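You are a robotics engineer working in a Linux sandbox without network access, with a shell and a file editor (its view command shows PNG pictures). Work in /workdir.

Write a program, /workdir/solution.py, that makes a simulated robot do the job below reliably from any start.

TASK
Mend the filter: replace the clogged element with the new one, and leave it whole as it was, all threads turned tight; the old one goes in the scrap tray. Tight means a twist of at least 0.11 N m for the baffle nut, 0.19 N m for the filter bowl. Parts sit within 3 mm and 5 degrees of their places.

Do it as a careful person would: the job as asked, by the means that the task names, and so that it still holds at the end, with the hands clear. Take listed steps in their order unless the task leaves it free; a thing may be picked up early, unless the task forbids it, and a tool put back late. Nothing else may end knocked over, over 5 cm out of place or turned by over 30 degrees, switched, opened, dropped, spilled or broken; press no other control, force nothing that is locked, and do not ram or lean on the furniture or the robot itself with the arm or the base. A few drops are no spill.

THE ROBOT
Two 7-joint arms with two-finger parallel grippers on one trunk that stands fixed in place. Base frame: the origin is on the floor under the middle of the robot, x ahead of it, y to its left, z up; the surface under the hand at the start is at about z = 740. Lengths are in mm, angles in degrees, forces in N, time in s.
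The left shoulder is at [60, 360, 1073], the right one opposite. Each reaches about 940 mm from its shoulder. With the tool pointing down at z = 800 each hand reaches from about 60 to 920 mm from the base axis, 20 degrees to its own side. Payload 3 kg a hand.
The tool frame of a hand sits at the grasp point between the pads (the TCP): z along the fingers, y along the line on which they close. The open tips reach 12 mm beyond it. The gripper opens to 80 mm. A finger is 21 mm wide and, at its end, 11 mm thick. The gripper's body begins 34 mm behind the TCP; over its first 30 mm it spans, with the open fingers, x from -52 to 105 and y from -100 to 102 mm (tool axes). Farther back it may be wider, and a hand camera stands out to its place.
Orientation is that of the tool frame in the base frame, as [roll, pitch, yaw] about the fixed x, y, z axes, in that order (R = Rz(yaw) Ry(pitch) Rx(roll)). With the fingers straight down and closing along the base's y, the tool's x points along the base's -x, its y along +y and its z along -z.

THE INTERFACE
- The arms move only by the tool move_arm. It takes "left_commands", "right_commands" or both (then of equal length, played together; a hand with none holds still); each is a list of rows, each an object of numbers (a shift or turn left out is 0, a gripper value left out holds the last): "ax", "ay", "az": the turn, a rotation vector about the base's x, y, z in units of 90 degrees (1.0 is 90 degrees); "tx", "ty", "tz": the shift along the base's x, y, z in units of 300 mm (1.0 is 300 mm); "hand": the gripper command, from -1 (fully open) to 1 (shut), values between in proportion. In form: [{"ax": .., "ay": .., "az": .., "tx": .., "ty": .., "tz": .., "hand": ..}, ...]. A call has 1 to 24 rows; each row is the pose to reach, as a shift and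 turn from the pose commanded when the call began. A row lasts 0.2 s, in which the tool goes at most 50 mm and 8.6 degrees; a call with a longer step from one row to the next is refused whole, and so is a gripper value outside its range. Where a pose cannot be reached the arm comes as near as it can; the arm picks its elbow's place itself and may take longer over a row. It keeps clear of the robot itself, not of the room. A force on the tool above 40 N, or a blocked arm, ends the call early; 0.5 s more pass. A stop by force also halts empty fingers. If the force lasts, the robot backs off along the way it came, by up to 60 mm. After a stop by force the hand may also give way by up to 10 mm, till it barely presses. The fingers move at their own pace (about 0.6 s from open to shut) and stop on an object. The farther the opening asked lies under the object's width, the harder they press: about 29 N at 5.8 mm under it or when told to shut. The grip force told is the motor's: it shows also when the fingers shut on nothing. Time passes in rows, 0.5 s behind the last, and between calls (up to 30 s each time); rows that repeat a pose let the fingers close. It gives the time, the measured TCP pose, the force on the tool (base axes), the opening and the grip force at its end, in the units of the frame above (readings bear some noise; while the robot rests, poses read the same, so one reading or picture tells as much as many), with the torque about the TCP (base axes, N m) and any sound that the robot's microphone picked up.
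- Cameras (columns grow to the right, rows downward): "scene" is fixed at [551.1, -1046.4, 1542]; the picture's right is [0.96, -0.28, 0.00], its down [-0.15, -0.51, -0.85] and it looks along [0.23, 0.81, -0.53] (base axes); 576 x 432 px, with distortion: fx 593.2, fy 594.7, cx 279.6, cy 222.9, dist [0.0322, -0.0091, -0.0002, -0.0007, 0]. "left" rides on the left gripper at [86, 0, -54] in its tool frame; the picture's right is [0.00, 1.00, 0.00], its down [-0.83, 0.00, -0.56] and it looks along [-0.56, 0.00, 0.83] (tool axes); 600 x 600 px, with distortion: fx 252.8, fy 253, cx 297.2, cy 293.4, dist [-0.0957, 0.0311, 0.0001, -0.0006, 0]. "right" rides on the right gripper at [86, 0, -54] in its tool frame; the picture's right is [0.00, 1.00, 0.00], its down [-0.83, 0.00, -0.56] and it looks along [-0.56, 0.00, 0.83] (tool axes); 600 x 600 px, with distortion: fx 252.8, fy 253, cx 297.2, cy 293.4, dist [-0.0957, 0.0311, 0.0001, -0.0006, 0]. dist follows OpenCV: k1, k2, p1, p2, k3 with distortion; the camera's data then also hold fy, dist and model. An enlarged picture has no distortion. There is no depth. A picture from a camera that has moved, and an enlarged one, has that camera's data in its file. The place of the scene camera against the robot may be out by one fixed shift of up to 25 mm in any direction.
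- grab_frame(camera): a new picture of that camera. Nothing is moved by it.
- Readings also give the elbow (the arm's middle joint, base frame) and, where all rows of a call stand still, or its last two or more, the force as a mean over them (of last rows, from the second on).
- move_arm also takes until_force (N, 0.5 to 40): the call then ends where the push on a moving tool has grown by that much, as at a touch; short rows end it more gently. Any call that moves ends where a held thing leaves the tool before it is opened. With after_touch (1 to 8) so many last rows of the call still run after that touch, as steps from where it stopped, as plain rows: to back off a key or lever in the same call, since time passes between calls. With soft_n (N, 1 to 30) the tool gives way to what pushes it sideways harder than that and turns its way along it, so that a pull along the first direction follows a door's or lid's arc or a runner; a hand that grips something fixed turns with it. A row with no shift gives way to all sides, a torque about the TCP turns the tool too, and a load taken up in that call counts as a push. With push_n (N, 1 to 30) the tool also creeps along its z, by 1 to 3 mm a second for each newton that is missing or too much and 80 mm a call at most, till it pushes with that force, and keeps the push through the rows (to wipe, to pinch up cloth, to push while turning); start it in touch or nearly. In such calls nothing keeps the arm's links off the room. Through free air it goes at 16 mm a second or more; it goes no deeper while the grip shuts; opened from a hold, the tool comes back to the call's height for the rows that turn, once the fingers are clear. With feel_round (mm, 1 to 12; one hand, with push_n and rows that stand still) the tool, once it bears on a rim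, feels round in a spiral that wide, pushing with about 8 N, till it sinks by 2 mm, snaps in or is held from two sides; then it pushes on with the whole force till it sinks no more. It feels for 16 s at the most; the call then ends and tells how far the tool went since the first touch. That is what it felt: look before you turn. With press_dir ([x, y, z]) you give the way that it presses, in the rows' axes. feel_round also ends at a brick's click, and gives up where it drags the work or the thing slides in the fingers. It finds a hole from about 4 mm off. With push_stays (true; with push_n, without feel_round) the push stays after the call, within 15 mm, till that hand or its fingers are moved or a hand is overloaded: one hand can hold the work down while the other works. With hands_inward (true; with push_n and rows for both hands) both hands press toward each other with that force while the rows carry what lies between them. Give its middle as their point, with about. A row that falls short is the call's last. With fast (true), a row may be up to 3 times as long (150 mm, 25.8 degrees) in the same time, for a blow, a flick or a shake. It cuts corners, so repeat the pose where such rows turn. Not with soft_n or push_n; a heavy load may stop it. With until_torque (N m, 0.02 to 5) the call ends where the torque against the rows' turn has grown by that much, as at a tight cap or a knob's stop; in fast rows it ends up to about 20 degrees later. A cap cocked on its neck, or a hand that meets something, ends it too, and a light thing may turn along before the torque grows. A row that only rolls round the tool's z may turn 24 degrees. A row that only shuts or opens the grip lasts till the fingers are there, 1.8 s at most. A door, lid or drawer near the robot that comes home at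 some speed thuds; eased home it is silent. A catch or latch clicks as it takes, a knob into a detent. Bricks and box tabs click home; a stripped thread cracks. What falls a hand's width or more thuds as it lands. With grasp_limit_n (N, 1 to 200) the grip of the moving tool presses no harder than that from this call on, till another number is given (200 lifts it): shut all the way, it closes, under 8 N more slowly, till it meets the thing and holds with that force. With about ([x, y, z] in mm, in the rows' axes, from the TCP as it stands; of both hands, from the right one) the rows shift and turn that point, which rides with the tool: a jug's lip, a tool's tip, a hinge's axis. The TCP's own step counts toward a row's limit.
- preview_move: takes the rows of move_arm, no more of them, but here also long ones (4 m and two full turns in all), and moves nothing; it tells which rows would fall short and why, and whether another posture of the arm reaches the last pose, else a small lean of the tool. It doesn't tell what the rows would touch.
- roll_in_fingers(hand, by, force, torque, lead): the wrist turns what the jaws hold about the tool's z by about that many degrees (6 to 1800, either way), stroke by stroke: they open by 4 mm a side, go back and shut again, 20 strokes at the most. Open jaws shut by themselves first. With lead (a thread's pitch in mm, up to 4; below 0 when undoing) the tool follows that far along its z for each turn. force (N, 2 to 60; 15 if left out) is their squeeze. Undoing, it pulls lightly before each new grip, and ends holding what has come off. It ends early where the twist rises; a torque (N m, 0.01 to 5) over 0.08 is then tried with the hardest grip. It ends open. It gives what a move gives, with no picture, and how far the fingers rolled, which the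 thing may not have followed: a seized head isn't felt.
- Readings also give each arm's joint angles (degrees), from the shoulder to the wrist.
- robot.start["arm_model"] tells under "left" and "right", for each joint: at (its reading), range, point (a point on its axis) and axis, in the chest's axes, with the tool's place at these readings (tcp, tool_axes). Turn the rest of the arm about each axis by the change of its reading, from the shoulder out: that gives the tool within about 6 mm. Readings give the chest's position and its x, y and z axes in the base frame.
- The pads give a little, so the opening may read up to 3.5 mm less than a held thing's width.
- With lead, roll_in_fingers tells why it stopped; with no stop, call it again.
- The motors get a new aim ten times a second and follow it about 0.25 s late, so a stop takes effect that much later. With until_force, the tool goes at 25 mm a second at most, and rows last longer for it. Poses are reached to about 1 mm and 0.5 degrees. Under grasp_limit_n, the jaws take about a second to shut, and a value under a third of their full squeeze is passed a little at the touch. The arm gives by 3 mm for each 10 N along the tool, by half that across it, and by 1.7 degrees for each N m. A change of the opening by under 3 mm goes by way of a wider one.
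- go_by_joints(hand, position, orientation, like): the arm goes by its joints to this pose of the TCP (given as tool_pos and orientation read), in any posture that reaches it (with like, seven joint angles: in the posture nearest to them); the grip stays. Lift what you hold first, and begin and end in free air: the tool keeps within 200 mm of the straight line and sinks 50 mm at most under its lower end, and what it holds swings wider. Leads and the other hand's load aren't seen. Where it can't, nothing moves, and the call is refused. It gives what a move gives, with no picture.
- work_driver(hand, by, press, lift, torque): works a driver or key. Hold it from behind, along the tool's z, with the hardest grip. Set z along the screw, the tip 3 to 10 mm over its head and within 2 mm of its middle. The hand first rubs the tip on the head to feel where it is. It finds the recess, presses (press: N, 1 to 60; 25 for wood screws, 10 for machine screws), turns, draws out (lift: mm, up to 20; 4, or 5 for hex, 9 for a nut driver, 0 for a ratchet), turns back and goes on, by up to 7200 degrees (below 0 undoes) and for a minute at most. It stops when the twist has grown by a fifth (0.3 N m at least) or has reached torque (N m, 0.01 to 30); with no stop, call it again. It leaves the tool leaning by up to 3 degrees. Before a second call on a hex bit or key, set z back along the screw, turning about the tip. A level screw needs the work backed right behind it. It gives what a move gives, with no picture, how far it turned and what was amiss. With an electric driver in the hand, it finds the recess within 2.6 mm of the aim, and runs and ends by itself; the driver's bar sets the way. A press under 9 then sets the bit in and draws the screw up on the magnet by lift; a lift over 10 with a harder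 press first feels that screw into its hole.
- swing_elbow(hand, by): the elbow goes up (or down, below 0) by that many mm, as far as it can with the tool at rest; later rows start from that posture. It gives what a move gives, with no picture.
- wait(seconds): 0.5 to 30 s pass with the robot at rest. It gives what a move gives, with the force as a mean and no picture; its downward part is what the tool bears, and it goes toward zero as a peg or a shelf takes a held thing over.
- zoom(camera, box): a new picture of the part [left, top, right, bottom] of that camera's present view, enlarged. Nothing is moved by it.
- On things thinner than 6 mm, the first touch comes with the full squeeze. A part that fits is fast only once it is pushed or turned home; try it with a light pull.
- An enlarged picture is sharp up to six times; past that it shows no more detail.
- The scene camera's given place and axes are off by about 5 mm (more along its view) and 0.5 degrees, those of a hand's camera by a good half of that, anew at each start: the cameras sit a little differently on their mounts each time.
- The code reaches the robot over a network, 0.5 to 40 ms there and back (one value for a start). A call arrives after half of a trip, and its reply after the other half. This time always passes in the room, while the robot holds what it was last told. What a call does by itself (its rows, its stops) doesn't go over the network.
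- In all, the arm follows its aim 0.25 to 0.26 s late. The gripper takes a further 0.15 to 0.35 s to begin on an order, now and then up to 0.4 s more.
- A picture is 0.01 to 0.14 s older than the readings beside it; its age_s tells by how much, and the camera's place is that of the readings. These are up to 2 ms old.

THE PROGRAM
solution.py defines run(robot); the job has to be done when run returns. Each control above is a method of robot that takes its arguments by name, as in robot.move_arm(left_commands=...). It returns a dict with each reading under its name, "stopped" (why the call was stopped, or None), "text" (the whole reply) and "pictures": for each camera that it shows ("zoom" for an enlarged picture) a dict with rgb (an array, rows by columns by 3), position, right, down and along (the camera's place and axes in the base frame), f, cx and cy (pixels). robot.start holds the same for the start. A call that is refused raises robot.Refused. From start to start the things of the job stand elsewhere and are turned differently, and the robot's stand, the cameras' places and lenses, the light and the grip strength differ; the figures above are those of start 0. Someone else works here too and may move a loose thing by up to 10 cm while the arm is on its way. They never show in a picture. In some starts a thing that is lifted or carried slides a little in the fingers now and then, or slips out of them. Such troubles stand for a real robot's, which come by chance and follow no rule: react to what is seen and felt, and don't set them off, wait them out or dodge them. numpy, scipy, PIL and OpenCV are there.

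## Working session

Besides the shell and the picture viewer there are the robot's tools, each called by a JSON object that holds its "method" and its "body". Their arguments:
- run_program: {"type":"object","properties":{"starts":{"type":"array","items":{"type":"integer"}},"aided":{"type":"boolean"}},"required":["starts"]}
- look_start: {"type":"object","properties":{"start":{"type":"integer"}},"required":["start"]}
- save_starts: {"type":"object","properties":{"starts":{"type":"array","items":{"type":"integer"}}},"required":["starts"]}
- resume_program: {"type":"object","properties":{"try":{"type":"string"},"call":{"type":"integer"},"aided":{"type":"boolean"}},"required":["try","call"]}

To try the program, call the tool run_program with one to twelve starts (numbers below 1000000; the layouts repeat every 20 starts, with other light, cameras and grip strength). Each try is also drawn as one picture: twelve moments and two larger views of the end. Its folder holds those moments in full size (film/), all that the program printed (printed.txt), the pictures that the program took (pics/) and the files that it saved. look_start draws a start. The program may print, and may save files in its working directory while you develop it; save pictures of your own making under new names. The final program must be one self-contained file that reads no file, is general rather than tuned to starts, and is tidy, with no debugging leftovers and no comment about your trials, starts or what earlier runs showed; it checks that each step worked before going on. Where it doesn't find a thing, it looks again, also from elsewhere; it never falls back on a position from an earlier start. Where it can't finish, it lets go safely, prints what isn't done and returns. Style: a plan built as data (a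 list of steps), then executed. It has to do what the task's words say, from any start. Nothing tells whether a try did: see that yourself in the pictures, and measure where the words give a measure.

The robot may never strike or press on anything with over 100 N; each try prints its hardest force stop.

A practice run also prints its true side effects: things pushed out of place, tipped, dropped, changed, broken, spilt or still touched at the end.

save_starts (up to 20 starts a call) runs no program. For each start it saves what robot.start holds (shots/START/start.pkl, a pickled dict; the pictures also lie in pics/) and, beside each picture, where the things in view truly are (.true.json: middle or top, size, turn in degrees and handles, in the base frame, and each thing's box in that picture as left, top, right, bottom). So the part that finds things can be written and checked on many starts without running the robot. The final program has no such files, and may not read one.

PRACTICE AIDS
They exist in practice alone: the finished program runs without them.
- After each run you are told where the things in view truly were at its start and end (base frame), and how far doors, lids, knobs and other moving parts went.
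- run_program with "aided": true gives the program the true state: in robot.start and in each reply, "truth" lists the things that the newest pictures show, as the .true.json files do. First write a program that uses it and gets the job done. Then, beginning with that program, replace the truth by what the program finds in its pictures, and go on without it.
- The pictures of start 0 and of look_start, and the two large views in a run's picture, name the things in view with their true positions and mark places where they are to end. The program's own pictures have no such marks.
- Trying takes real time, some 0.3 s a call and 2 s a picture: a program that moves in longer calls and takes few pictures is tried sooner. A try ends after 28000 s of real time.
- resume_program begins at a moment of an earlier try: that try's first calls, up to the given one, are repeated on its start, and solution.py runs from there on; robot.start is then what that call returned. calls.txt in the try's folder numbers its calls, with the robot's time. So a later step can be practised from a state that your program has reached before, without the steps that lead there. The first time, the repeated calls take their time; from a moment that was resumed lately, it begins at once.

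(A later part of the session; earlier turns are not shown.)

```bash
cd /workdir; ls; ls dev runs; cat dev/build.sh; wc -l dev/*.py; cat dev/p1.py
```

```text
dev
pics
runs
shots
solution.py
start0
dev:
base.py
build.sh
e1.py
e2.py
e3.py
e4.py
e5.py
e6.py
log.py
p1.py
p2.py
p3.py
p4.py
pic.py
plan.py
sheet.py
t1.py
t2.py
t3.py
tv.py
x1.py

runs:
002_start2
003_start0
004_start0
005_start0
006_start0
007_start0
008_start0
009_start1
009_start13
009_start15
009_start17
009_start18
009_start2
009_start4
009_start8
010_start0
010_start1
010_start3
011_start0
012_start1
012_start13
012_start17
012_start18
012_start2
012_start3
012_start4
012_start7
013_start0
013_start20
013_start23
013_start26
013_start3
013_start30
013_start35
013_start36
013_start39
013_start45
#!/bin/sh
# build.sh final | dev [extra]
cd /workdir
cat dev/p1.py dev/p2.py dev/p3.py dev/p4.py > solution.py
[ "$1" = dev ] && cat dev/log.py $2 >> solution.py
python3 -m py_compile solution.py && rm -rf __pycache__ && wc -l solution.py
   74 dev/base.py
   22 dev/e1.py
   21 dev/e2.py
   52 dev/e3.py
   37 dev/e4.py
   34 dev/e5.py
   40 dev/e6.py
   70 dev/log.py
  172 dev/p1.py
  334 dev/p2.py
  215 dev/p3.py
  647 dev/p4.py
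    7 dev/pic.py
   31 dev/plan.py
   12 dev/sheet.py
   36 dev/t1.py
   30 dev/t2.py
   16 dev/t3.py
   27 dev/tv.py
   18 dev/x1.py
 1895 total
"""Change the element of an air filter that is bolted, bowl up, to a service stand.

Lengths are in mm, angles in degrees, forces in N and twists in N m. A round part's pose is the
middle of its foot and the unit vector of its axis. PLAN, at the end, lists the steps of the job.
"""
from collections import namedtuple
from contextlib import suppress
from dataclasses import dataclass
from functools import lru_cache
from itertools import product

import cv2
import numpy as np
from scipy.optimize import least_squares
from scipy.spatial.transform import Rotation

# ----------------------------------------------------------------------------- the things

BENCH = 740.0
UP = np.array([0.0, 0.0, 1.0])

Pose = namedtuple("Pose", "foot axis")
Thread = namedtuple("Thread", "pitch length least aim")


@dataclass(frozen=True)
class Part:
    name: str
    colour: str
    drums: tuple  # (radius, from, to) along the axis, from the foot
    bore: float  # radius of the hole that shows in the end faces
    width: float  # where the pads take it
    grip: float  # height of the pads' middle over the foot
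    seat: float  # height of the foot over the bench when fitted
    mouth: float  # height over the bench that the foot must clear to come off
    rests: tuple  # (angle of the axis from upright, height of the foot) when left on a flat
    sure: float  # the edge score from which a picture counts as showing it
    thread: Thread = None

    @property
    def height(self):
        return self.drums[-1][2]

    @property
    def radius(self):
        return self.drums[0][0]

    @property
    def opening(self):
        return round(self.width + 20)

    @property
    def middle(self):
        """Height of the middle of what is not see-through."""
        return self.drums[0][2] / 2 if self.height > 50 else self.height / 2


TUBE = dict(drums=((11.4, 0, 32),), bore=6.6, width=23, grip=20.5, seat=76, mouth=118,
            rests=((0, 0), (90, 11.5)), sure=0.38)
OLD = Part("clogged element", "brown", **TUBE)
NEW = Part("new element", "white", **TUBE)
NUT = Part("baffle nut", "black", ((16, 0, 2.5), (12.8, 2.5, 16)), bore=3.5, width=26, grip=13,
           seat=108, mouth=118, rests=((0, 0), (102.5, 16.1), (180, 16)), sure=0.38,
           thread=Thread(pitch=1.0, length=6.0, least=0.11, aim=0.22))
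BOWL = Part("filter bowl", "black", ((23.2, 0, 20), (21, 20, 71), (6, 86, 92), (3.6, 92, 100)),
            bore=0, width=42, grip=65.5, seat=62, mouth=124, rests=((0, 0), (92.5, 24.2)), sure=0.3,
            thread=Thread(pitch=1.5, length=4.5, least=0.19, aim=0.36))
PARTS = (BOWL, NUT, OLD, NEW)

SCREWS = np.array([[-35, -50, 0], [-35, 50, 0], [35, 50, 0], [35, -50, 0]], float)
SCREW_TOP = 11.4
PLATE, HEAD, PORTS = (45, 60, 8), (33, 26, 62), (11, 52, 54)  # half length, half width, height
TRAY, TRAY_FLOOR = (45, 60, 35), 4.0
BOARD_WIDTH, BOARD_FACE, BOARD_LEAN = 420, 297, 27


class Trouble(Exception):
    """A step did not work."""


# ----------------------------------------------------------------------------- geometry

def unit(v):
    return v / (np.linalg.norm(v, axis=-1, keepdims=True) + 1e-12)


def turn(axis, degrees):
    return Rotation.from_rotvec(np.multiply.outer(degrees, axis), degrees=True)


def wrap(degrees):
    return (degrees + 180) % 360 - 180


def angle_between(a, b):
    return np.degrees(np.arccos(np.clip(np.dot(unit(a), unit(b)), -1, 1)))


def heading(v):
    return np.degrees(np.arctan2(v[..., 1], v[..., 0]))


def direction(tip, toward):
    """The unit vector that leans from upright by tip, toward that heading."""
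    tip, toward = np.broadcast_arrays(np.radians(tip), np.radians(toward))
    return np.stack([np.sin(tip) * np.cos(toward), np.sin(tip) * np.sin(toward), np.cos(tip)], -1)


def end_for_end(part, pose):
    return Pose(pose.foot + part.height * pose.axis, -pose.axis)


class Box:
    def __init__(self, centre, half, rotation=Rotation.identity()):
        self.centre, self.half = np.array(centre, float), np.array(half, float)
        self.axes = rotation.as_matrix()

    @classmethod
    def standing(cls, xy, size, yaw):
        return cls([*xy[:2], BENCH + size[2] / 2], [size[0], size[1], size[2] / 2], turn(UP, yaw))

    @classmethod
    def between(cls, low, high):
        return cls(np.add(low, high) / 2, np.abs(np.subtract(high, low)) / 2)

    def distance(self, points):
        out = np.abs((points - self.centre) @ self.axes) - self.half
        return np.linalg.norm(np.maximum(out, 0), axis=-1) + np.minimum(out.max(-1), 0)

    def skin(self, spacing=1e9):
        """Points on the surface; by default just the corners."""
        ticks = [np.linspace(-1, 1, int(np.ceil(2 * h / spacing)) + 1) for h in self.half]
        grid = np.array(list(product(*ticks)))
        return self.centre + (grid[np.abs(grid).max(1) == 1] * self.half) @ self.axes.T


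class Drum:
    def __init__(self, pose, radius, low, high):
        self.centre = pose.foot + pose.axis * (low + high) / 2
        self.axis, self.radius, self.half = pose.axis, radius, (high - low) / 2

    def distance(self, points):
        rel = points - self.centre
        along = rel @ self.axis
        across = np.linalg.norm(rel - along[..., None] * self.axis, axis=-1) - self.radius
        along = np.abs(along) - self.half
        outside = np.hypot(np.maximum(along, 0), np.maximum(across, 0))
        return outside + np.minimum(np.maximum(along, across), 0)

    def skin(self, spacing=1e9):
        side = unit(np.cross(self.axis, [0.3, 0.9, 0.1]))
        ring = turn(self.axis, np.arange(0, 360, 30)).apply(side) * self.radius
        levels = np.linspace(-self.half, self.half, int(np.ceil(2 * self.half / spacing)) + 1)
        return np.concatenate([self.centre + ring + self.axis * h for h in levels])


def solids(part, pose):
    return [Drum(pose, *drum) for drum in part.drums]


def stand_solids(xy, yaw):
    foot = Pose(np.array([*xy, BENCH]), UP)
    return ([Box.standing(xy, size, yaw) for size in (PLATE, HEAD, PORTS)]
            + [Drum(foot, 20, 62, 76), Drum(foot, 5.5, 76, 118)])



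def tray_solids(xy, yaw):
    (a, b, height), spin = TRAY, turn(UP, yaw)
    walls = [((side * (a - 3), 0, 0), (3, b, height)) for side in (-1, 1)]
    walls += [((0, side * (b - 3), 0), (a, 3, height)) for side in (-1, 1)]
    return [Box.standing(xy + spin.apply(offset)[:2], size, yaw) for offset, size in walls]
```

```bash
cd /workdir; cat dev/p2.py
```

```text
# ----------------------------------------------------------------------------- seeing

class View:
    """An enlarged, and so undistorted, picture.

    mount corrects the camera's given place and axes; grey is how that camera shows the bench.
    """

    def __init__(self, picture, mount=np.zeros(6), grey=np.zeros(3)):
        given = np.array([picture[name] for name in ("right", "down", "along")])
        self.picture, self.grey = picture, np.float32(grey)
        self.eye = picture["position"] + mount[:3] @ given
        self.axes = Rotation.from_rotvec(mount[3:], degrees=True).as_matrix().T @ given
        self.f, self.centre = picture["f"], np.array([picture["cx"], picture["cy"]])
        self.blurs = {}

    def project(self, points):
        local = (points - self.eye) @ self.axes.T
        return self.centre + self.f * local[..., :2] / np.maximum(local[..., 2:], 1.0)

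    def tones(self, sigma):
        """The colours, blurred, as logs of their ratio to the bench's."""
        if sigma not in self.blurs:
            logs = np.log(self.picture["rgb"].astype(np.float32) + 12) - self.grey
            self.blurs[sigma] = cv2.GaussianBlur(logs, (0, 0), sigma)
        return self.blurs[sigma]

    def cover(self, bodies, margin=3):
        """1 where the picture is free of these bodies, else 0."""
        free = np.ones(self.picture["rgb"].shape[:2], np.uint8)
        for body in bodies:
            corners = np.clip(self.project(body.skin()), -1e4, 1e4).astype(np.int32)
            cv2.fillConvexPoly(free, cv2.convexHull(corners), 0)
        return cv2.erode(free, np.ones((2 * margin + 1,) * 2, np.uint8)).astype(np.float32)


def sample(image, pixels):
    pixels = pixels.astype(np.float32)
    return cv2.remap(image, pixels[..., 0], pixels[..., 1], cv2.INTER_LINEAR)


class Chart:
    """A level grid of points; a view drawn on it shows that plane as seen from straight above."""

    def __init__(self, centre, half, step, z):
        self.step = step
        ticks = [c + step * np.arange(-round(h / step), round(h / step) + 1)
                 for c, h in zip(centre, half)]
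        self.points = np.stack(np.broadcast_arrays(ticks[0][:, None], ticks[1][None], z), -1)

    def draw(self, view, hidden=(), sigma=0.6):
        """The view's tones on the grid, and where they are in sight."""
        pixels = view.project(self.points)
        return sample(view.tones(sigma), pixels), sample(view.cover(hidden), pixels) > 0.99

    def blur(self, image, mm, weight):
        weight = weight.astype(np.float32)
        smooth = [cv2.GaussianBlur(x, (0, 0), mm / self.step) for x in (image * weight, weight)]
        return smooth[0] / (smooth[1] + 1e-3)

    def patches(self, mask, least):
        """The connected patches of at least that area, each as points, the largest first."""
        count, labels, stats, _ = cv2.connectedComponentsWithStats(mask.astype(np.uint8))
        order = sorted(range(1, count), key=lambda i: -stats[i, cv2.CC_STAT_AREA])
        return [self.points[labels == i][:, :2] for i in order
                if stats[i, cv2.CC_STAT_AREA] * self.step ** 2 >= least]


def bench_chart(step=2.0, z=BENCH):
    return Chart((820, 0), (320, 720), step, z)


def hue(tones, colour):
    r, g, b = np.moveaxis(tones, -1, 0)
    if colour == "blue":
        return b - r > 0.6
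    if colour == "green":
        return g - np.maximum(r, b) > 0.25
    if colour == "red":
        return (r - g > 0.8) & (g - b < 0.3 * (r - g))
    if colour == "brown":
        return (r - g > 0.3) & (g - b > 0.3 * (r - g)) & (g - b < 1.3 * (r - g))
    return np.ptp(tones, axis=-1) < 0.3


def rectangle(points):
    """Middle, half sizes (short side first) and yaw of the least rectangle round the points."""
    centre, (a, b), yaw = cv2.minAreaRect(points.astype(np.float32))
    if a > b:
        a, b, yaw = b, a, yaw + 90
    return np.array(centre), np.array([a, b]) / 2, (yaw + 90) % 180 - 90


def find_board(chart, drawings):
    """The leaning instruction board, by the dark-to-bright step along its foot."""
    steps = []
    for tones, seen in drawings:
        grey = tones.mean(-1)
        step = np.minimum(np.roll(grey, -3, 0), np.roll(grey, -6, 0)) - np.roll(grey, 2, 0)
        valid = np.roll(seen, -6, 0) & np.roll(seen, 2, 0) & (chart.points[..., 0] > chart.points[..., 0].mean())
        valid &= np.roll(grey, -3, 0) > 0
        steps.append(np.clip(step / 0.3, 0, 1) * valid)
    steps = np.max(steps, axis=0).astype(np.float32)
    steps[-8:] = 0
    reach = int(BOARD_WIDTH / 2 / chart.step)
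    best = (0, None, None)
    for yaw in np.arange(-40, 41, 1.0):
        line = np.zeros((2 * reach + 1,) * 2, np.float32)
        along = np.arange(-reach, reach + 1)
        line[np.rint(reach - along * np.sin(np.radians(yaw))).astype(int),
             np.rint(reach + along * np.cos(np.radians(yaw))).astype(int)] += 1 / len(along)
        score = cv2.filter2D(steps, -1, line, borderType=cv2.BORDER_CONSTANT)
        if score.max() > best[0]:
            best = (score.max(), chart.points.reshape(-1, 3)[score.argmax()], yaw)
    score, foot, yaw = best
    if score < 0.35:
        return []
    rotation = turn(UP, yaw) * turn([0, 1, 0], BOARD_LEAN)
    return [Box(foot + rotation.apply([30, 0, BOARD_FACE / 2]),
                [30, BOARD_WIDTH / 2 + 15, BOARD_FACE / 2], rotation)]


def find_binders(chart, drawings):
    """A tall box over each big green patch."""
    green = np.any([hue(tones, "green") & seen for tones, seen in drawings], axis=0)
    return [Box.standing(centre, (*half + 10, 330), yaw)
            for centre, half, yaw in map(rectangle, chart.patches(green, 2500))]


def find_bench(chart, drawings):
    """Two opposite corners of the bench top, which is the widest stretch of even grey."""
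    even = []
    for tones, seen in drawings:
        grey = tones.mean(-1)
        slope = np.hypot(*np.gradient(cv2.GaussianBlur(grey, (0, 0), 1), chart.step))
        even.append(seen & hue(tones, "plain") & (np.abs(grey) < 0.4) & (slope < 0.012))
    even = cv2.erode(np.any(even, axis=0).astype(np.uint8), np.ones((5, 5), np.uint8))
    for top in chart.patches(even, 1e5):
        return top.min(0), top.max(0)
    raise Trouble("the bench is not in sight")


def find_tray(view, hidden):
    """The tray's middle and yaw, from the outline that its red rim and foot make together."""
    chart = bench_chart(1.5, BENCH + TRAY[2])
    tones, seen = chart.draw(view, hidden)
    patches = chart.patches(hue(tones, "red") & seen, 6000)
    if not patches:
        return None
    hull = cv2.convexHull(patches[0].astype(np.float32))[:, 0]
    ways = direction(90, np.arange(0, 360, 10))[:, :2]
    extent = (hull @ ways.T).max(0)

    def misfit(guess):
        corners = Box.standing(guess[:2], np.subtract(TRAY, (8, 8, 0)), guess[2]).skin()
        stretch = (BENCH + TRAY[2] - view.eye[2]) / (corners[:, 2:] - view.eye[2])
        return ((view.eye + (corners - view.eye) * stretch)[:, :2] @ ways.T).max(0) + 5 - extent

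    centre, _, yaw = rectangle(hull)
    fit = min((least_squares(misfit, [*centre, yaw + d]) for d in (0, 90)), key=lambda f: f.cost)
    return (fit.x[:2], fit.x[2]) if np.abs(fit.fun).max() < 8 else None


def screw_match(view, chart):
    """How like a screw head (a bright ring round a dark socket) each place of the chart looks."""
    red = np.exp(chart.draw(view)[0][..., 0])
    reach = round(6 / chart.step)
    radius = np.hypot(*np.mgrid[-reach:reach + 1, -reach:reach + 1]) * chart.step
    ring = cv2.GaussianBlur(((radius > 2.5) & (radius < 5)).astype(np.float32), (0, 0), 0.3 / chart.step)
    return np.pad(cv2.matchTemplate(red, ring, cv2.TM_CCOEFF_NORMED), reach), red


def find_screw_pattern(view, xy):
    """The stand's middle and yaw near xy, by at least three of its four screws."""
    chart = Chart(xy, (110, 110), 0.5, BENCH + SCREW_TOP)
    match = cv2.dilate(screw_match(view, chart)[0], np.ones((7, 7), np.uint8))
    best = (0, None, None)
    for yaw in np.arange(-90, 90, 1.5):
        shifts = np.rint(turn(UP, yaw).apply(SCREWS)[:, :2] / chart.step).astype(int)
        layers = np.array([np.roll(match, -shift, (0, 1)) for shift in shifts])
        score = (layers.sum(0) - 0.8 * layers.min(0)) / 3.2
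        if score.max() > best[0]:
            best = (score.max(), chart.points.reshape(-1, 3)[score.argmax(), :2], yaw)
    return best[1:] if best[0] > 0.6 else None


def find_screws(view, xy, yaw):
    """(screw, pixel) for each screw of the stand that shows clearly."""
    found = []
    for screw in SCREWS:
        chart = Chart(xy + turn(UP, yaw).apply(screw)[:2], (15, 15), 0.2, BENCH + SCREW_TOP)
        match, red = screw_match(view, chart)
        if match.max() < 0.75:
            continue
        spot = chart.points.reshape(-1, 3)[match.argmax()]
        for _ in range(3):
            radius = np.linalg.norm(chart.points - spot, axis=-1)
            bright, dark = np.median(red[(radius > 3.2) & (radius < 4)]), np.median(red[radius < 1.5])
            socket = np.clip(2 * (bright - red) / max(bright - dark, 1) - 0.5, 0, 1) * (radius < 3.5)
            spot = np.average(chart.points.reshape(-1, 3), axis=0, weights=socket.ravel() + 1e-9)
        found.append((screw, view.project(spot)))
    return found


def solve_mount(sightings, xy, yaw):
    """Camera mount and stand together, from (picture, screw, pixel) seen from several sides."""
    def misfit(guess):
        place, spin = np.array([*guess[6:8], BENCH + SCREW_TOP + guess[8]]), turn(UP, guess[9])
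        errors = [View(picture, guess[:6]).project(place + spin.apply(screw)) - pixel
                  for picture, screw, pixel in sightings]
        return np.r_[np.concatenate(errors) / 0.5, guess[:3] / 2.5, guess[3:6] / 0.25, guess[8] / 0.5]

    fit = least_squares(misfit, np.r_[np.zeros(6), xy, 0, yaw], loss="soft_l1")
    return fit.x[:6], fit.x[6:8], fit.x[9], 0.5 * np.median(np.abs(fit.fun[:2 * len(sightings)]))


def outline(part, pose, eye):
    """Points on the part's edges for many poses at once, their tangents, and which are in sight."""
    foot, axis = pose.foot[:, None], pose.axis[:, None]
    level = ((eye - foot) * axis).sum(-1)
    toward = eye - foot - level[..., None] * axis
    away, toward = np.linalg.norm(toward, axis=-1), unit(toward)
    aside = np.cross(axis, toward)
    rows = []

    def add(radius, angle, height, round_edge, shows=True):
        rows.append(np.broadcast_arrays(radius, angle + 0 * level, height, round_edge, shows))

    for radius, low, high in part.drums:
        graze = np.arccos(np.minimum(radius / away, 1))
        arc = np.linspace(-1, 1, int(np.clip(2 * radius, 10, 28)))[None] * 0.97
        add(radius, arc * np.where(level > high, np.pi, graze), high, 1)
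        add(radius, arc * np.where(level < low, np.pi, graze), low, 1)
        heights = np.linspace(low, high, int(np.clip((high - low) / 3, 1, 10)) + 2)[None, 1:-1]
        for side in (-1, 1):
            add(radius, side * graze, heights, 0, away > radius)
    if part.bore:
        add(part.bore, np.linspace(-3, 3, 16)[None], np.where(level > 0, part.height, 0), 1,
            (level > part.height) | (level < 0))
    radius, angle, height, round_edge, shows = (np.concatenate(c, 1) for c in zip(*rows))
    x, y = radius * np.cos(angle), radius * np.sin(angle)
    for size, low, high in part.drums[:2] if part is NUT else part.drums[:1]:
        rise = np.where(np.abs(level - height) < 1e-6, 1e-6, level - height)
        enter, leave = np.sort(np.clip([(low - height) / rise, (high - height) / rise], 0, 1), 0)
        nearest = np.clip((x * (x - away) + y * y) / ((away - x) ** 2 + y * y), enter, leave)
        inside = np.hypot(x + (away - x) * nearest, y * (1 - nearest)) < size - 0.3
        shows = shows & ~(inside & (leave - enter > 1e-3))
    points = foot + x[..., None] * toward + y[..., None] * aside + height[..., None] * axis
    around = unit(x[..., None] * aside - y[..., None] * toward)
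    return points, np.where(round_edge[..., None] > 0, around, axis), shows


def edge_score(view, part, pose, sigma):
    """For many poses: the share (0 to 1) of the part's edges along which the picture has one."""
    points, tangents, shows = outline(part, pose, view.eye)
    pixels = view.project(points)
    normals = unit(view.project(points + tangents) - pixels)[..., ::-1] * [sigma, -sigma]
    tones = view.tones(sigma)
    step = np.linalg.norm(sample(tones, pixels + normals) - sample(tones, pixels - normals), axis=-1)
    framed = ((pixels > 2 * sigma) & (pixels < np.array(tones.shape[1::-1]) - 2 * sigma - 1)).all(-1)
    return (step / (step + 0.1) * (shows & framed)).sum(1) / np.maximum(shows.sum(1), 1)


def fit_pose(view, part, make_pose, guess, spread, crowd=300):
    """Search round the guess, from blurred to sharp, for the pose that fits the picture's edges."""
    rng = np.random.default_rng(0)
    mean, cov = np.array(guess, float), np.diag(np.square(spread, dtype=float))
    per_mm = view.f / np.linalg.norm(make_pose(mean[None]).foot - view.eye)
    for mm in (1.6, 1.1, 0.8, 0.8, 0.5, 0.5, 0.3, 0.3, 0.2, 0.2, 0.2):
        sigma = max(0.8, round(mm * per_mm * 2) / 2)
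        tries = np.vstack([mean, rng.multivariate_normal(mean, cov, crowd)])
        scores = edge_score(view, part, make_pose(tries), sigma)
        elite = tries[np.argsort(-scores)[:crowd // 12]]
        mean, cov = elite[:crowd // 40].mean(0), 1.5 * np.cov(elite.T) + 0.05 * cov
    pose = make_pose(mean[None])
    return float(edge_score(view, part, pose, sigma)[0]), Pose(pose.foot[0], pose.axis[0])


def fit_resting(view, part, xy, floor, spread, rests=None):
    """(score, pose) of the part left on a flat, its thick end's middle within spread of xy."""
    results = []
    for tip, height in rests or part.rests:
        def make_pose(p):
            axis = direction(tip, p[:, 2])
            return Pose(np.c_[p[:, :2] - part.middle * axis[:, :2], np.full(len(p), floor + height)], axis)

        lying = 0 < tip < 180
        ticks = np.linspace(-spread, spread, 9)
        headings = np.arange(0, 180 if tip == 90 else 360, 15) if lying else [0]
        grid = np.array(list(product(xy[0] + ticks, xy[1] + ticks, headings)))
        sigma = max(0.8, round(0.25 * spread * view.f / np.linalg.norm([*xy, floor] - view.eye)))
        scores = edge_score(view, part, make_pose(grid), sigma)
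        for _ in range(3 if lying else 1):
            guess = grid[scores.argmax()]
            results.append(fit_pose(view, part, make_pose, guess, (spread / 4, spread / 4, 8), 120))
            scores[np.abs((grid[:, 2] - guess[2] + 180) % 360 - 180) < 40] = 0
    return max(results, key=lambda result: result[0])


def shows_colour(view, part, pose):
    tones = view.tones(1.0)[view.cover(solids(part, pose)[:1 if part is BOWL else 2], 0) == 0]
    dark = tones.mean(-1) < -0.5
    if part.colour == "brown":
        return hue(tones, "brown").sum() > 0.4 * len(tones)
    return (hue(tones, "plain") & (dark == (part.colour == "black"))).sum() > 0.12 * len(tones)


def likely_spots(view, colour, hidden):
    """Where a small thing of that colour may lie on the bench, the likeliest first."""
    chart = bench_chart(2.0, BENCH + (22 if colour == "white" else 12))
    tones, seen = chart.draw(view, hidden)
    grey, plain = tones.mean(-1), hue(tones, "plain")
    if colour == "brown":
        strength, least = chart.blur(hue(tones, "brown"), 7, seen), 0.3
    elif colour == "black":
        dark = plain & (grey - chart.blur(grey, 40, seen & (grey > -0.5)) < -0.55)
        strength, least = chart.blur(dark, 9, seen) - chart.blur(dark, 30, seen), 0.2
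    else:
        grey = np.where(plain, np.maximum(grey, -0.4), -0.2)
        bright = np.maximum(grey - chart.blur(grey, 18, seen), 0)
        strength, least = chart.blur(bright, 6, seen) - chart.blur(bright, 18, seen), 0.025
    strength = np.where(seen, strength, 0).astype(np.float32)
    peaks = (strength > least) & (strength == cv2.dilate(strength, np.ones((17, 17), np.uint8)))
    return list(chart.points[peaks][np.argsort(-strength[peaks]), :2])



def is_bare(view, xy, hidden):
    """Whether nothing with a sharp edge shows on the bench round xy."""
    chart = Chart(xy, (40, 40), 1.0, BENCH)
    tones, seen = chart.draw(view, hidden, 1.0)
    slope = np.linalg.norm(np.gradient(tones, axis=(0, 1)), axis=(0, 3))
    return ((slope > 0.08) & seen).sum() < 40
```

```bash
cd /workdir; cat dev/p3.py; cat dev/log.py
```

```text
# ----------------------------------------------------------------------------- the hands
# A stance is [x, y, z, yaw, lean]: the tool points down at that place, turned by yaw about the
# upright and by lean about its closing line. A hold is a part's pose in the tool's frame.

PAD = np.array([0.0, 0.0, 3.5])
CAMERA = np.array([86.0, 0.0, -54.0])
CAMERA_AXES = np.array([[0, 1, 0], [-0.83, 0, -0.56], [-0.56, 0, 0.83]])
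WRIST_PLAY = 150


def attitude(stance):
    return turn(UP, stance[..., 3]) * turn([0, 1, 0], 180 + stance[..., 4])


def raised(stance, mm):
    return stance + np.multiply.outer(mm, [0, 0, 1, 0, 0])


def carried(hold, stance):
    rotation = attitude(stance)
    return Pose(stance[:3] + rotation.apply(hold.foot), rotation.apply(hold.axis))


def hold_of(pose, stance):
    back = attitude(stance).inv()
    return Pose(back.apply(pose.foot - stance[:3]), back.apply(pose.axis))


def hold_at(part, slant, offset=np.zeros(3)):
    """The part between the pads, its axis slanted from the line of the fingers."""
    axis = direction(slant, 0) * [1, 1, -1]
    return Pose(PAD + offset - part.grip * axis, axis)


def slant_of(hold):
    return np.degrees(np.arctan2(hold.axis[0], -hold.axis[2]))


def stance_for(in_tool, place, yaw, lean):
    """The stance at each yaw that brings a point of the tool's frame to the place."""
    stance = np.stack(np.broadcast_arrays(*place, yaw, lean), -1)
    stance[..., :3] -= attitude(stance).apply(in_tool)
    return stance


def line(start, end, step, twist):
    """The stances from start to end, at most step mm and twist degrees apart."""
    change = end - start
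    rows = np.ceil(max(np.linalg.norm(change[:3]) / step, np.linalg.norm(change[3:]) / twist, 1))
    return start + np.outer(np.arange(1, rows + 1) / rows, change)


def fingers(gap):
    """The fingers and the gripper's face, as boxes (from, to) in the tool's frame."""
    return [((-24, -103, -60), (24, 103, -34))] + [
        box for side in (-1, 1) for box in (
            ((-10, side * gap / 2, -8), (10, side * (gap / 2 + 15), 12)),
            ((-11, side * (gap / 2 + 6), -34), (11, side * (gap / 2 + 26), -8)))]


@lru_cache(maxsize=None)
def hand_skin(gap):
    """Points on the gripper, its camera and the wrist, in the tool's frame."""
    boxes = fingers(gap) + [((-30, -103, -112), (30, 103, -60)), ((-53, -17, -82), (-28, 17, -44)),
                            ((30, -16, -84), (111, 16, -48))]
    tool = Pose(np.zeros(3), UP)
    bodies = [Box.between(*box) for box in boxes] + [Drum(tool, 90, -160, -115), Drum(tool, 70, -280, -160)]
    return np.concatenate([body.skin(14) for body in bodies])


def clearance(stances, skin, obstacles):
    """How near the skin comes, at any of the stances, to the obstacles and to the bench."""
    points = stances[:, None, :3] + skin @ attitude(stances).as_matrix().transpose(0, 2, 1)
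    nearest = min((body.distance(points).min() for body in obstacles), default=np.inf)
    return nearest, points[..., 2].min() - BENCH


class Hand:
    """One arm: it keeps count of the pose that it was last told, which all rows start from."""

    def __init__(self, robot, name, side):
        self.robot, self.name, self.side = robot, name, side
        self.shoulder = robot.start["chest position"] + np.array([60.0, 360 * side, 0])
        self.lens = robot.start["pictures"][name]
        self.mount, self.grey = np.zeros(6), np.zeros(3)
        self.filter_axis = self.part = self.hold = None
        self.reply = robot.start
        self.adopt_measured(-side * 45)

    def reading(self, name):
        return np.array(self.reply[f"{self.name}_{name}"])

    def measured(self):
        return self.reading("tool_pos"), Rotation.from_euler("xyz", self.reading("orientation"), degrees=True)

    def adopt_measured(self, yaw_near):
        self.point, self.rotation = self.measured()
        closing, along = self.rotation.apply([[0, 1, 0], [0, 0, 1]])
        yaw = yaw_near + wrap(heading(closing) - 90 - yaw_near)
        lean = np.degrees(np.arctan2(-along @ direction(90, yaw), -along[2]))
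        self.stance = np.array([*self.point, yaw, lean])

    def middle_yaw(self, place):
        """The yaw at which the wrist stands in the middle of its range."""
        return heading(place[..., :2] - self.shoulder[:2]) - 45 * self.side

    def unwrap(self, place, yaw):
        return self.middle_yaw(place) + wrap(yaw - self.middle_yaw(place))

    def spare_reach(self, stance):
        along = attitude(stance).apply([0, 0, 1])
        wrist = stance[..., :3] - 207 * along - self.shoulder
        axial = (wrist * along).sum(-1)
        return 712 - np.hypot(np.linalg.norm(wrist - axial[..., None] * along, axis=-1) - 88, axial)

    def drawn_in(self, stance):
        """The stance, moved toward the shoulder as far as the arm's reach asks."""
        inward = np.r_[unit(self.shoulder[:2] - stance[:2]), 0, 0, 0]
        while self.spare_reach(stance) < 3:
            stance = stance + 5 * inward
        return stance

    def rows(self, path):
        rows, last = [], np.zeros(3)
        for stance in path:
            spin = (attitude(stance) * self.rotation.inv()).as_rotvec(degrees=True)
            last = min((spin + 360 * k * unit(spin) for k in (0, -1, 1)),
                       key=lambda option: np.linalg.norm(option - last))
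            values = np.r_[(stance[:3] - self.point) / 300, last / 90].tolist()
            rows.append(dict(zip(("tx", "ty", "tz", "ax", "ay", "az"), values)))
        return rows

    def send(self, rows, **options):
        self.reply = self.robot.move_arm(**{f"{self.name}_commands": rows}, **options)

    def follow(self, path, **options):
        """Go through the stances. True if a stop that the options ask for cut the way short."""
        for first in range(0, len(path), 24):
            leg = path[first:first + 24]
            self.send(self.rows(leg), **options)
            point, rotation = self.measured()
            lag = (rotation * attitude(leg).inv()).magnitude() * 100 + np.linalg.norm(point - leg[:, :3], axis=1)
            astray = lag[-1] > 12
            if self.reply["stopped"] or astray or "push_n" in options:
                self.adopt_measured(leg[lag.argmin(), 3])
            else:
                self.stance, self.point, self.rotation = leg[-1], leg[-1, :3], attitude(leg[-1])
            self.check_load()
            if self.reply["stopped"] and options:
                return True
            if (self.reply["stopped"] or astray) and not options:
                raise Trouble(f"the {self.name} hand was held up on its way")
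        return False

    def move(self, stance, step=40, twist=8, **options):
        return self.follow(line(self.stance, stance, step, twist), **options)

    def settle(self, stance):
        """Come to rest at the stance, taking out what the count of the pose has drifted."""
        self.move(stance, 15)
        for _ in range(3):
            point, rotation = self.measured()
            error = rotation * self.rotation.inv()
            if np.abs(point - self.point).max() < 0.45 and np.degrees(error.magnitude()) < 0.4:
                break
            self.point = self.point + 0.6 * (point - self.point)
            self.rotation = Rotation.from_rotvec(0.6 * error.as_rotvec()) * self.rotation
            self.follow(np.array([stance, stance]))

    def open(self, gap):
        self.part = self.hold = None
        self.send([{"hand": 1 - min(gap, 80) / 40}])

    def shut_on(self, part):
        self.send([{"hand": 1}])
        if not part.width - 4.5 < self.reading("finger_gap") < 2 * part.radius + 1.5:
            raise Trouble(f"the fingers did not close on the {part.name}")

    def check_load(self):
        if self.part and self.reading("finger_gap") < self.part.width - 5:
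            part, self.part, self.hold = self.part, None, None
            raise Trouble(f"the {part.name} slipped out of the fingers")

    def mean_twist(self):
        """The mean twist with which the held thing resists being screwed down."""
        values = []
        for _ in range(6):
            self.reply = self.robot.wait(seconds=0.5)
            values.append(self.reading("wrist_torque")[2])
        return np.mean(values)

    def view(self, target=None, radius=None):
        """The camera's whole view, or the part of it that shows so much round the target."""
        middle, half = np.array([300, 300]), 300
        if target is not None:
            point, rotation = self.measured()
            local = CAMERA_AXES @ (rotation.inv().apply(target - point) - CAMERA)
            scale = self.lens["f"] / max(local[2], 1)
            half = int(np.clip(scale * radius, 50, 300))
            middle = np.clip([self.lens["cx"], self.lens["cy"]] + scale * local[:2], half, 600 - half)
        box = [int(edge) for edge in (*middle - half, *middle + half)]
        return View(self.robot.zoom(camera=self.name, box=box)["pictures"]["zoom"], self.mount, self.grey)

    def blinkers(self):
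        """What of the hand and its load stands in its own camera's way."""
        point, rotation = self.measured()
        boxes = [Box.between(*box) for box in fingers(self.reading("finger_gap"))]
        own = [Box(point + rotation.apply(box.centre), box.half + 2, rotation) for box in boxes]
        return own + (solids(self.part, carried(self.hold, self.stance)) if self.part else [])

    def skin(self):
        """Points on the hand and its load, in the tool's frame."""
        load = solids(self.part, self.hold) if self.part else []
        return np.concatenate([hand_skin(80)] + [drum.skin(10) for drum in load])


# ---- development logging (not part of the final program)
import pickle, traceback, time as _time
np.set_printoptions(suppress=True, precision=1, linewidth=200)
_LOG = open('log.txt', 'w')
_S = dict(t=0, truth={}, n=0, pic=None, job=None)
def L(*a): print('%6.1f' % _S['t'], *a, file=_LOG, flush=True)
class Spy:
    def __init__(s, r): s._r = r; s.start = r.start; s.Refused = r.Refused
    def __getattr__(s, name):
        def f(**k):
            _S['n'] += 1
            if _S['n'] > 650 or _S['t'] > 1100: raise RuntimeError('dev cap')
            try: r = getattr(s._r, name)(**k)
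            except s.Refused as e: L('REFUSED', name, e); raise
            _S['t'] = r.get('time_s', _S['t'])
            for t in r.get('truth') or []: _S['truth'][t['name']] = t
            if name == 'zoom': _S['pic'] = _S['n']
            if name == 'move_arm':
                h = 'left' if 'left_commands' in k else 'right'; rows = k[h + '_commands']
                ex = ' | '.join(l for l in r['text'].split('\n') if not l.startswith(('left', 'right', 'chest', 'time_s')))
                L('  .', _S['n'], h[0], len(rows), 'H%.2f' % rows[0]['hand'] if 'hand' in rows[0] else '', {a: b for a, b in k.items() if 'comm' not in a} or '', r[h + '_tool_pos'], r[h + '_orientation'], 'F', r[h + '_wrist_force'], 'T', r[h + '_wrist_torque'][2], 'gap', r[h + '_finger_gap'], ex[:260] if ex.count('|') or r['stopped'] or 'sound' in ex else '')
            return r
        return f
def _true(part):
    t = _S['truth'].get(part.name)
    return t and (np.array(t['centre']), t['tilt'])
def _err(part, pose):
    t = _true(part); c = pose.foot + pose.axis * part.height / 2
    return 'at %s tip %.0f' % (c, angle_between(pose.axis, UP)) + (' err %s truetilt %s' % (c - t[0], t[1]) if t else '')
def _wrap(cls, name, after):
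    f = getattr(cls, name)
    def g(*a, **k):
        t0 = _time.process_time(); r = f(*a, **k); L(name, after(r, *a, **k), 'cpu %.1f' % (_time.process_time() - t0)); return r
    setattr(cls, name, g)
_wrap(Job, 'examine', lambda r, j, h, p, xy, s: '%s pic %s %.2f %s' % (p.name, _S['pic'], r[0], _err(p, r[1])))
_wrap(Job, 'height_on_filter', lambda r, j, h, p, *a: '%s pic %s %.2f rise %.2f %s' % (p.name, _S['pic'], r[0], r[1] - p.seat, _true(p)))
def _hold(r, j, h):
    p, R = h.measured(); part = h.part
    f = lambda hold: _err(part, Pose(p + R.apply(hold.foot), R.apply(hold.axis)))
    return '%s pic %s %.2f seen foot %s slant %.1f %s || used %s yaw %.0f' % (part.name, _S['pic'], r[0], r[1].foot, slant_of(r[1]), f(r[1]), f(h.hold), h.stance[3])
_wrap(Job, 'check_hold', _hold)
_wrap(Job, 'measure_stand', lambda r, j, h: '%s %s %s' % (h.name, h.mount, h.filter_axis))
_wrap(Job, 'choose_grip', lambda r, *a: '%s %s slant %.0f -> %s %s' % (r[0].hand.name, r[0].stance, slant_of(r[0].hold), r[1].kind, r[1].xy))
_wrap(Job, 'check_goal', lambda r, *a: '%s %s' % (r.kind, r.xy))
_wrap(Job, 'unscrew', lambda r, j, p: j.worker.filter_axis)
_wrap(Hand, 'mean_twist', lambda r, h: '%.3f' % r)
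_wrap(Job, 'survey', lambda r, j: '%s %s %s' % (j.scene.stand, j.scene.tray, [(b.centre, b.half, heading(b.axes[:, 0])) for b in j.scene.furniture]))
PLAN = [s._replace(action=getattr(Job, s.action.__name__)) for s in PLAN]
_view = Hand.view; _META = {}
def _v(h, *a):
    v = _view(h, *a); p, R = h.measured()
    _META[_S['n']] = dict(hand=h.name, mount=h.mount, grey=h.grey, point=p, rot=R.as_rotvec(), gap=h.reading('finger_gap'), truth=dict(_S['truth']), part=h.part and h.part.name, hold=h.hold and tuple(h.hold), axis=h.filter_axis)
    return v
Hand.view = _v
_co = Job.carry_out
def _carry(j, step):
    L('STEP', step.title); _S['job'] = j
    return _co(j, step)
Job.carry_out = _carry
_print = print
def print(*a, **k):
    if 'file' not in k: L('SAY', *a)
    _print(*a, **k)
_run = run
def run(robot):
    try: _run(Spy(robot))
    except Exception: L(traceback.format_exc()); _print(traceback.format_exc()[-700:])
    L('END'); pickle.dump(_META, open('meta.pkl', 'wb'))
```

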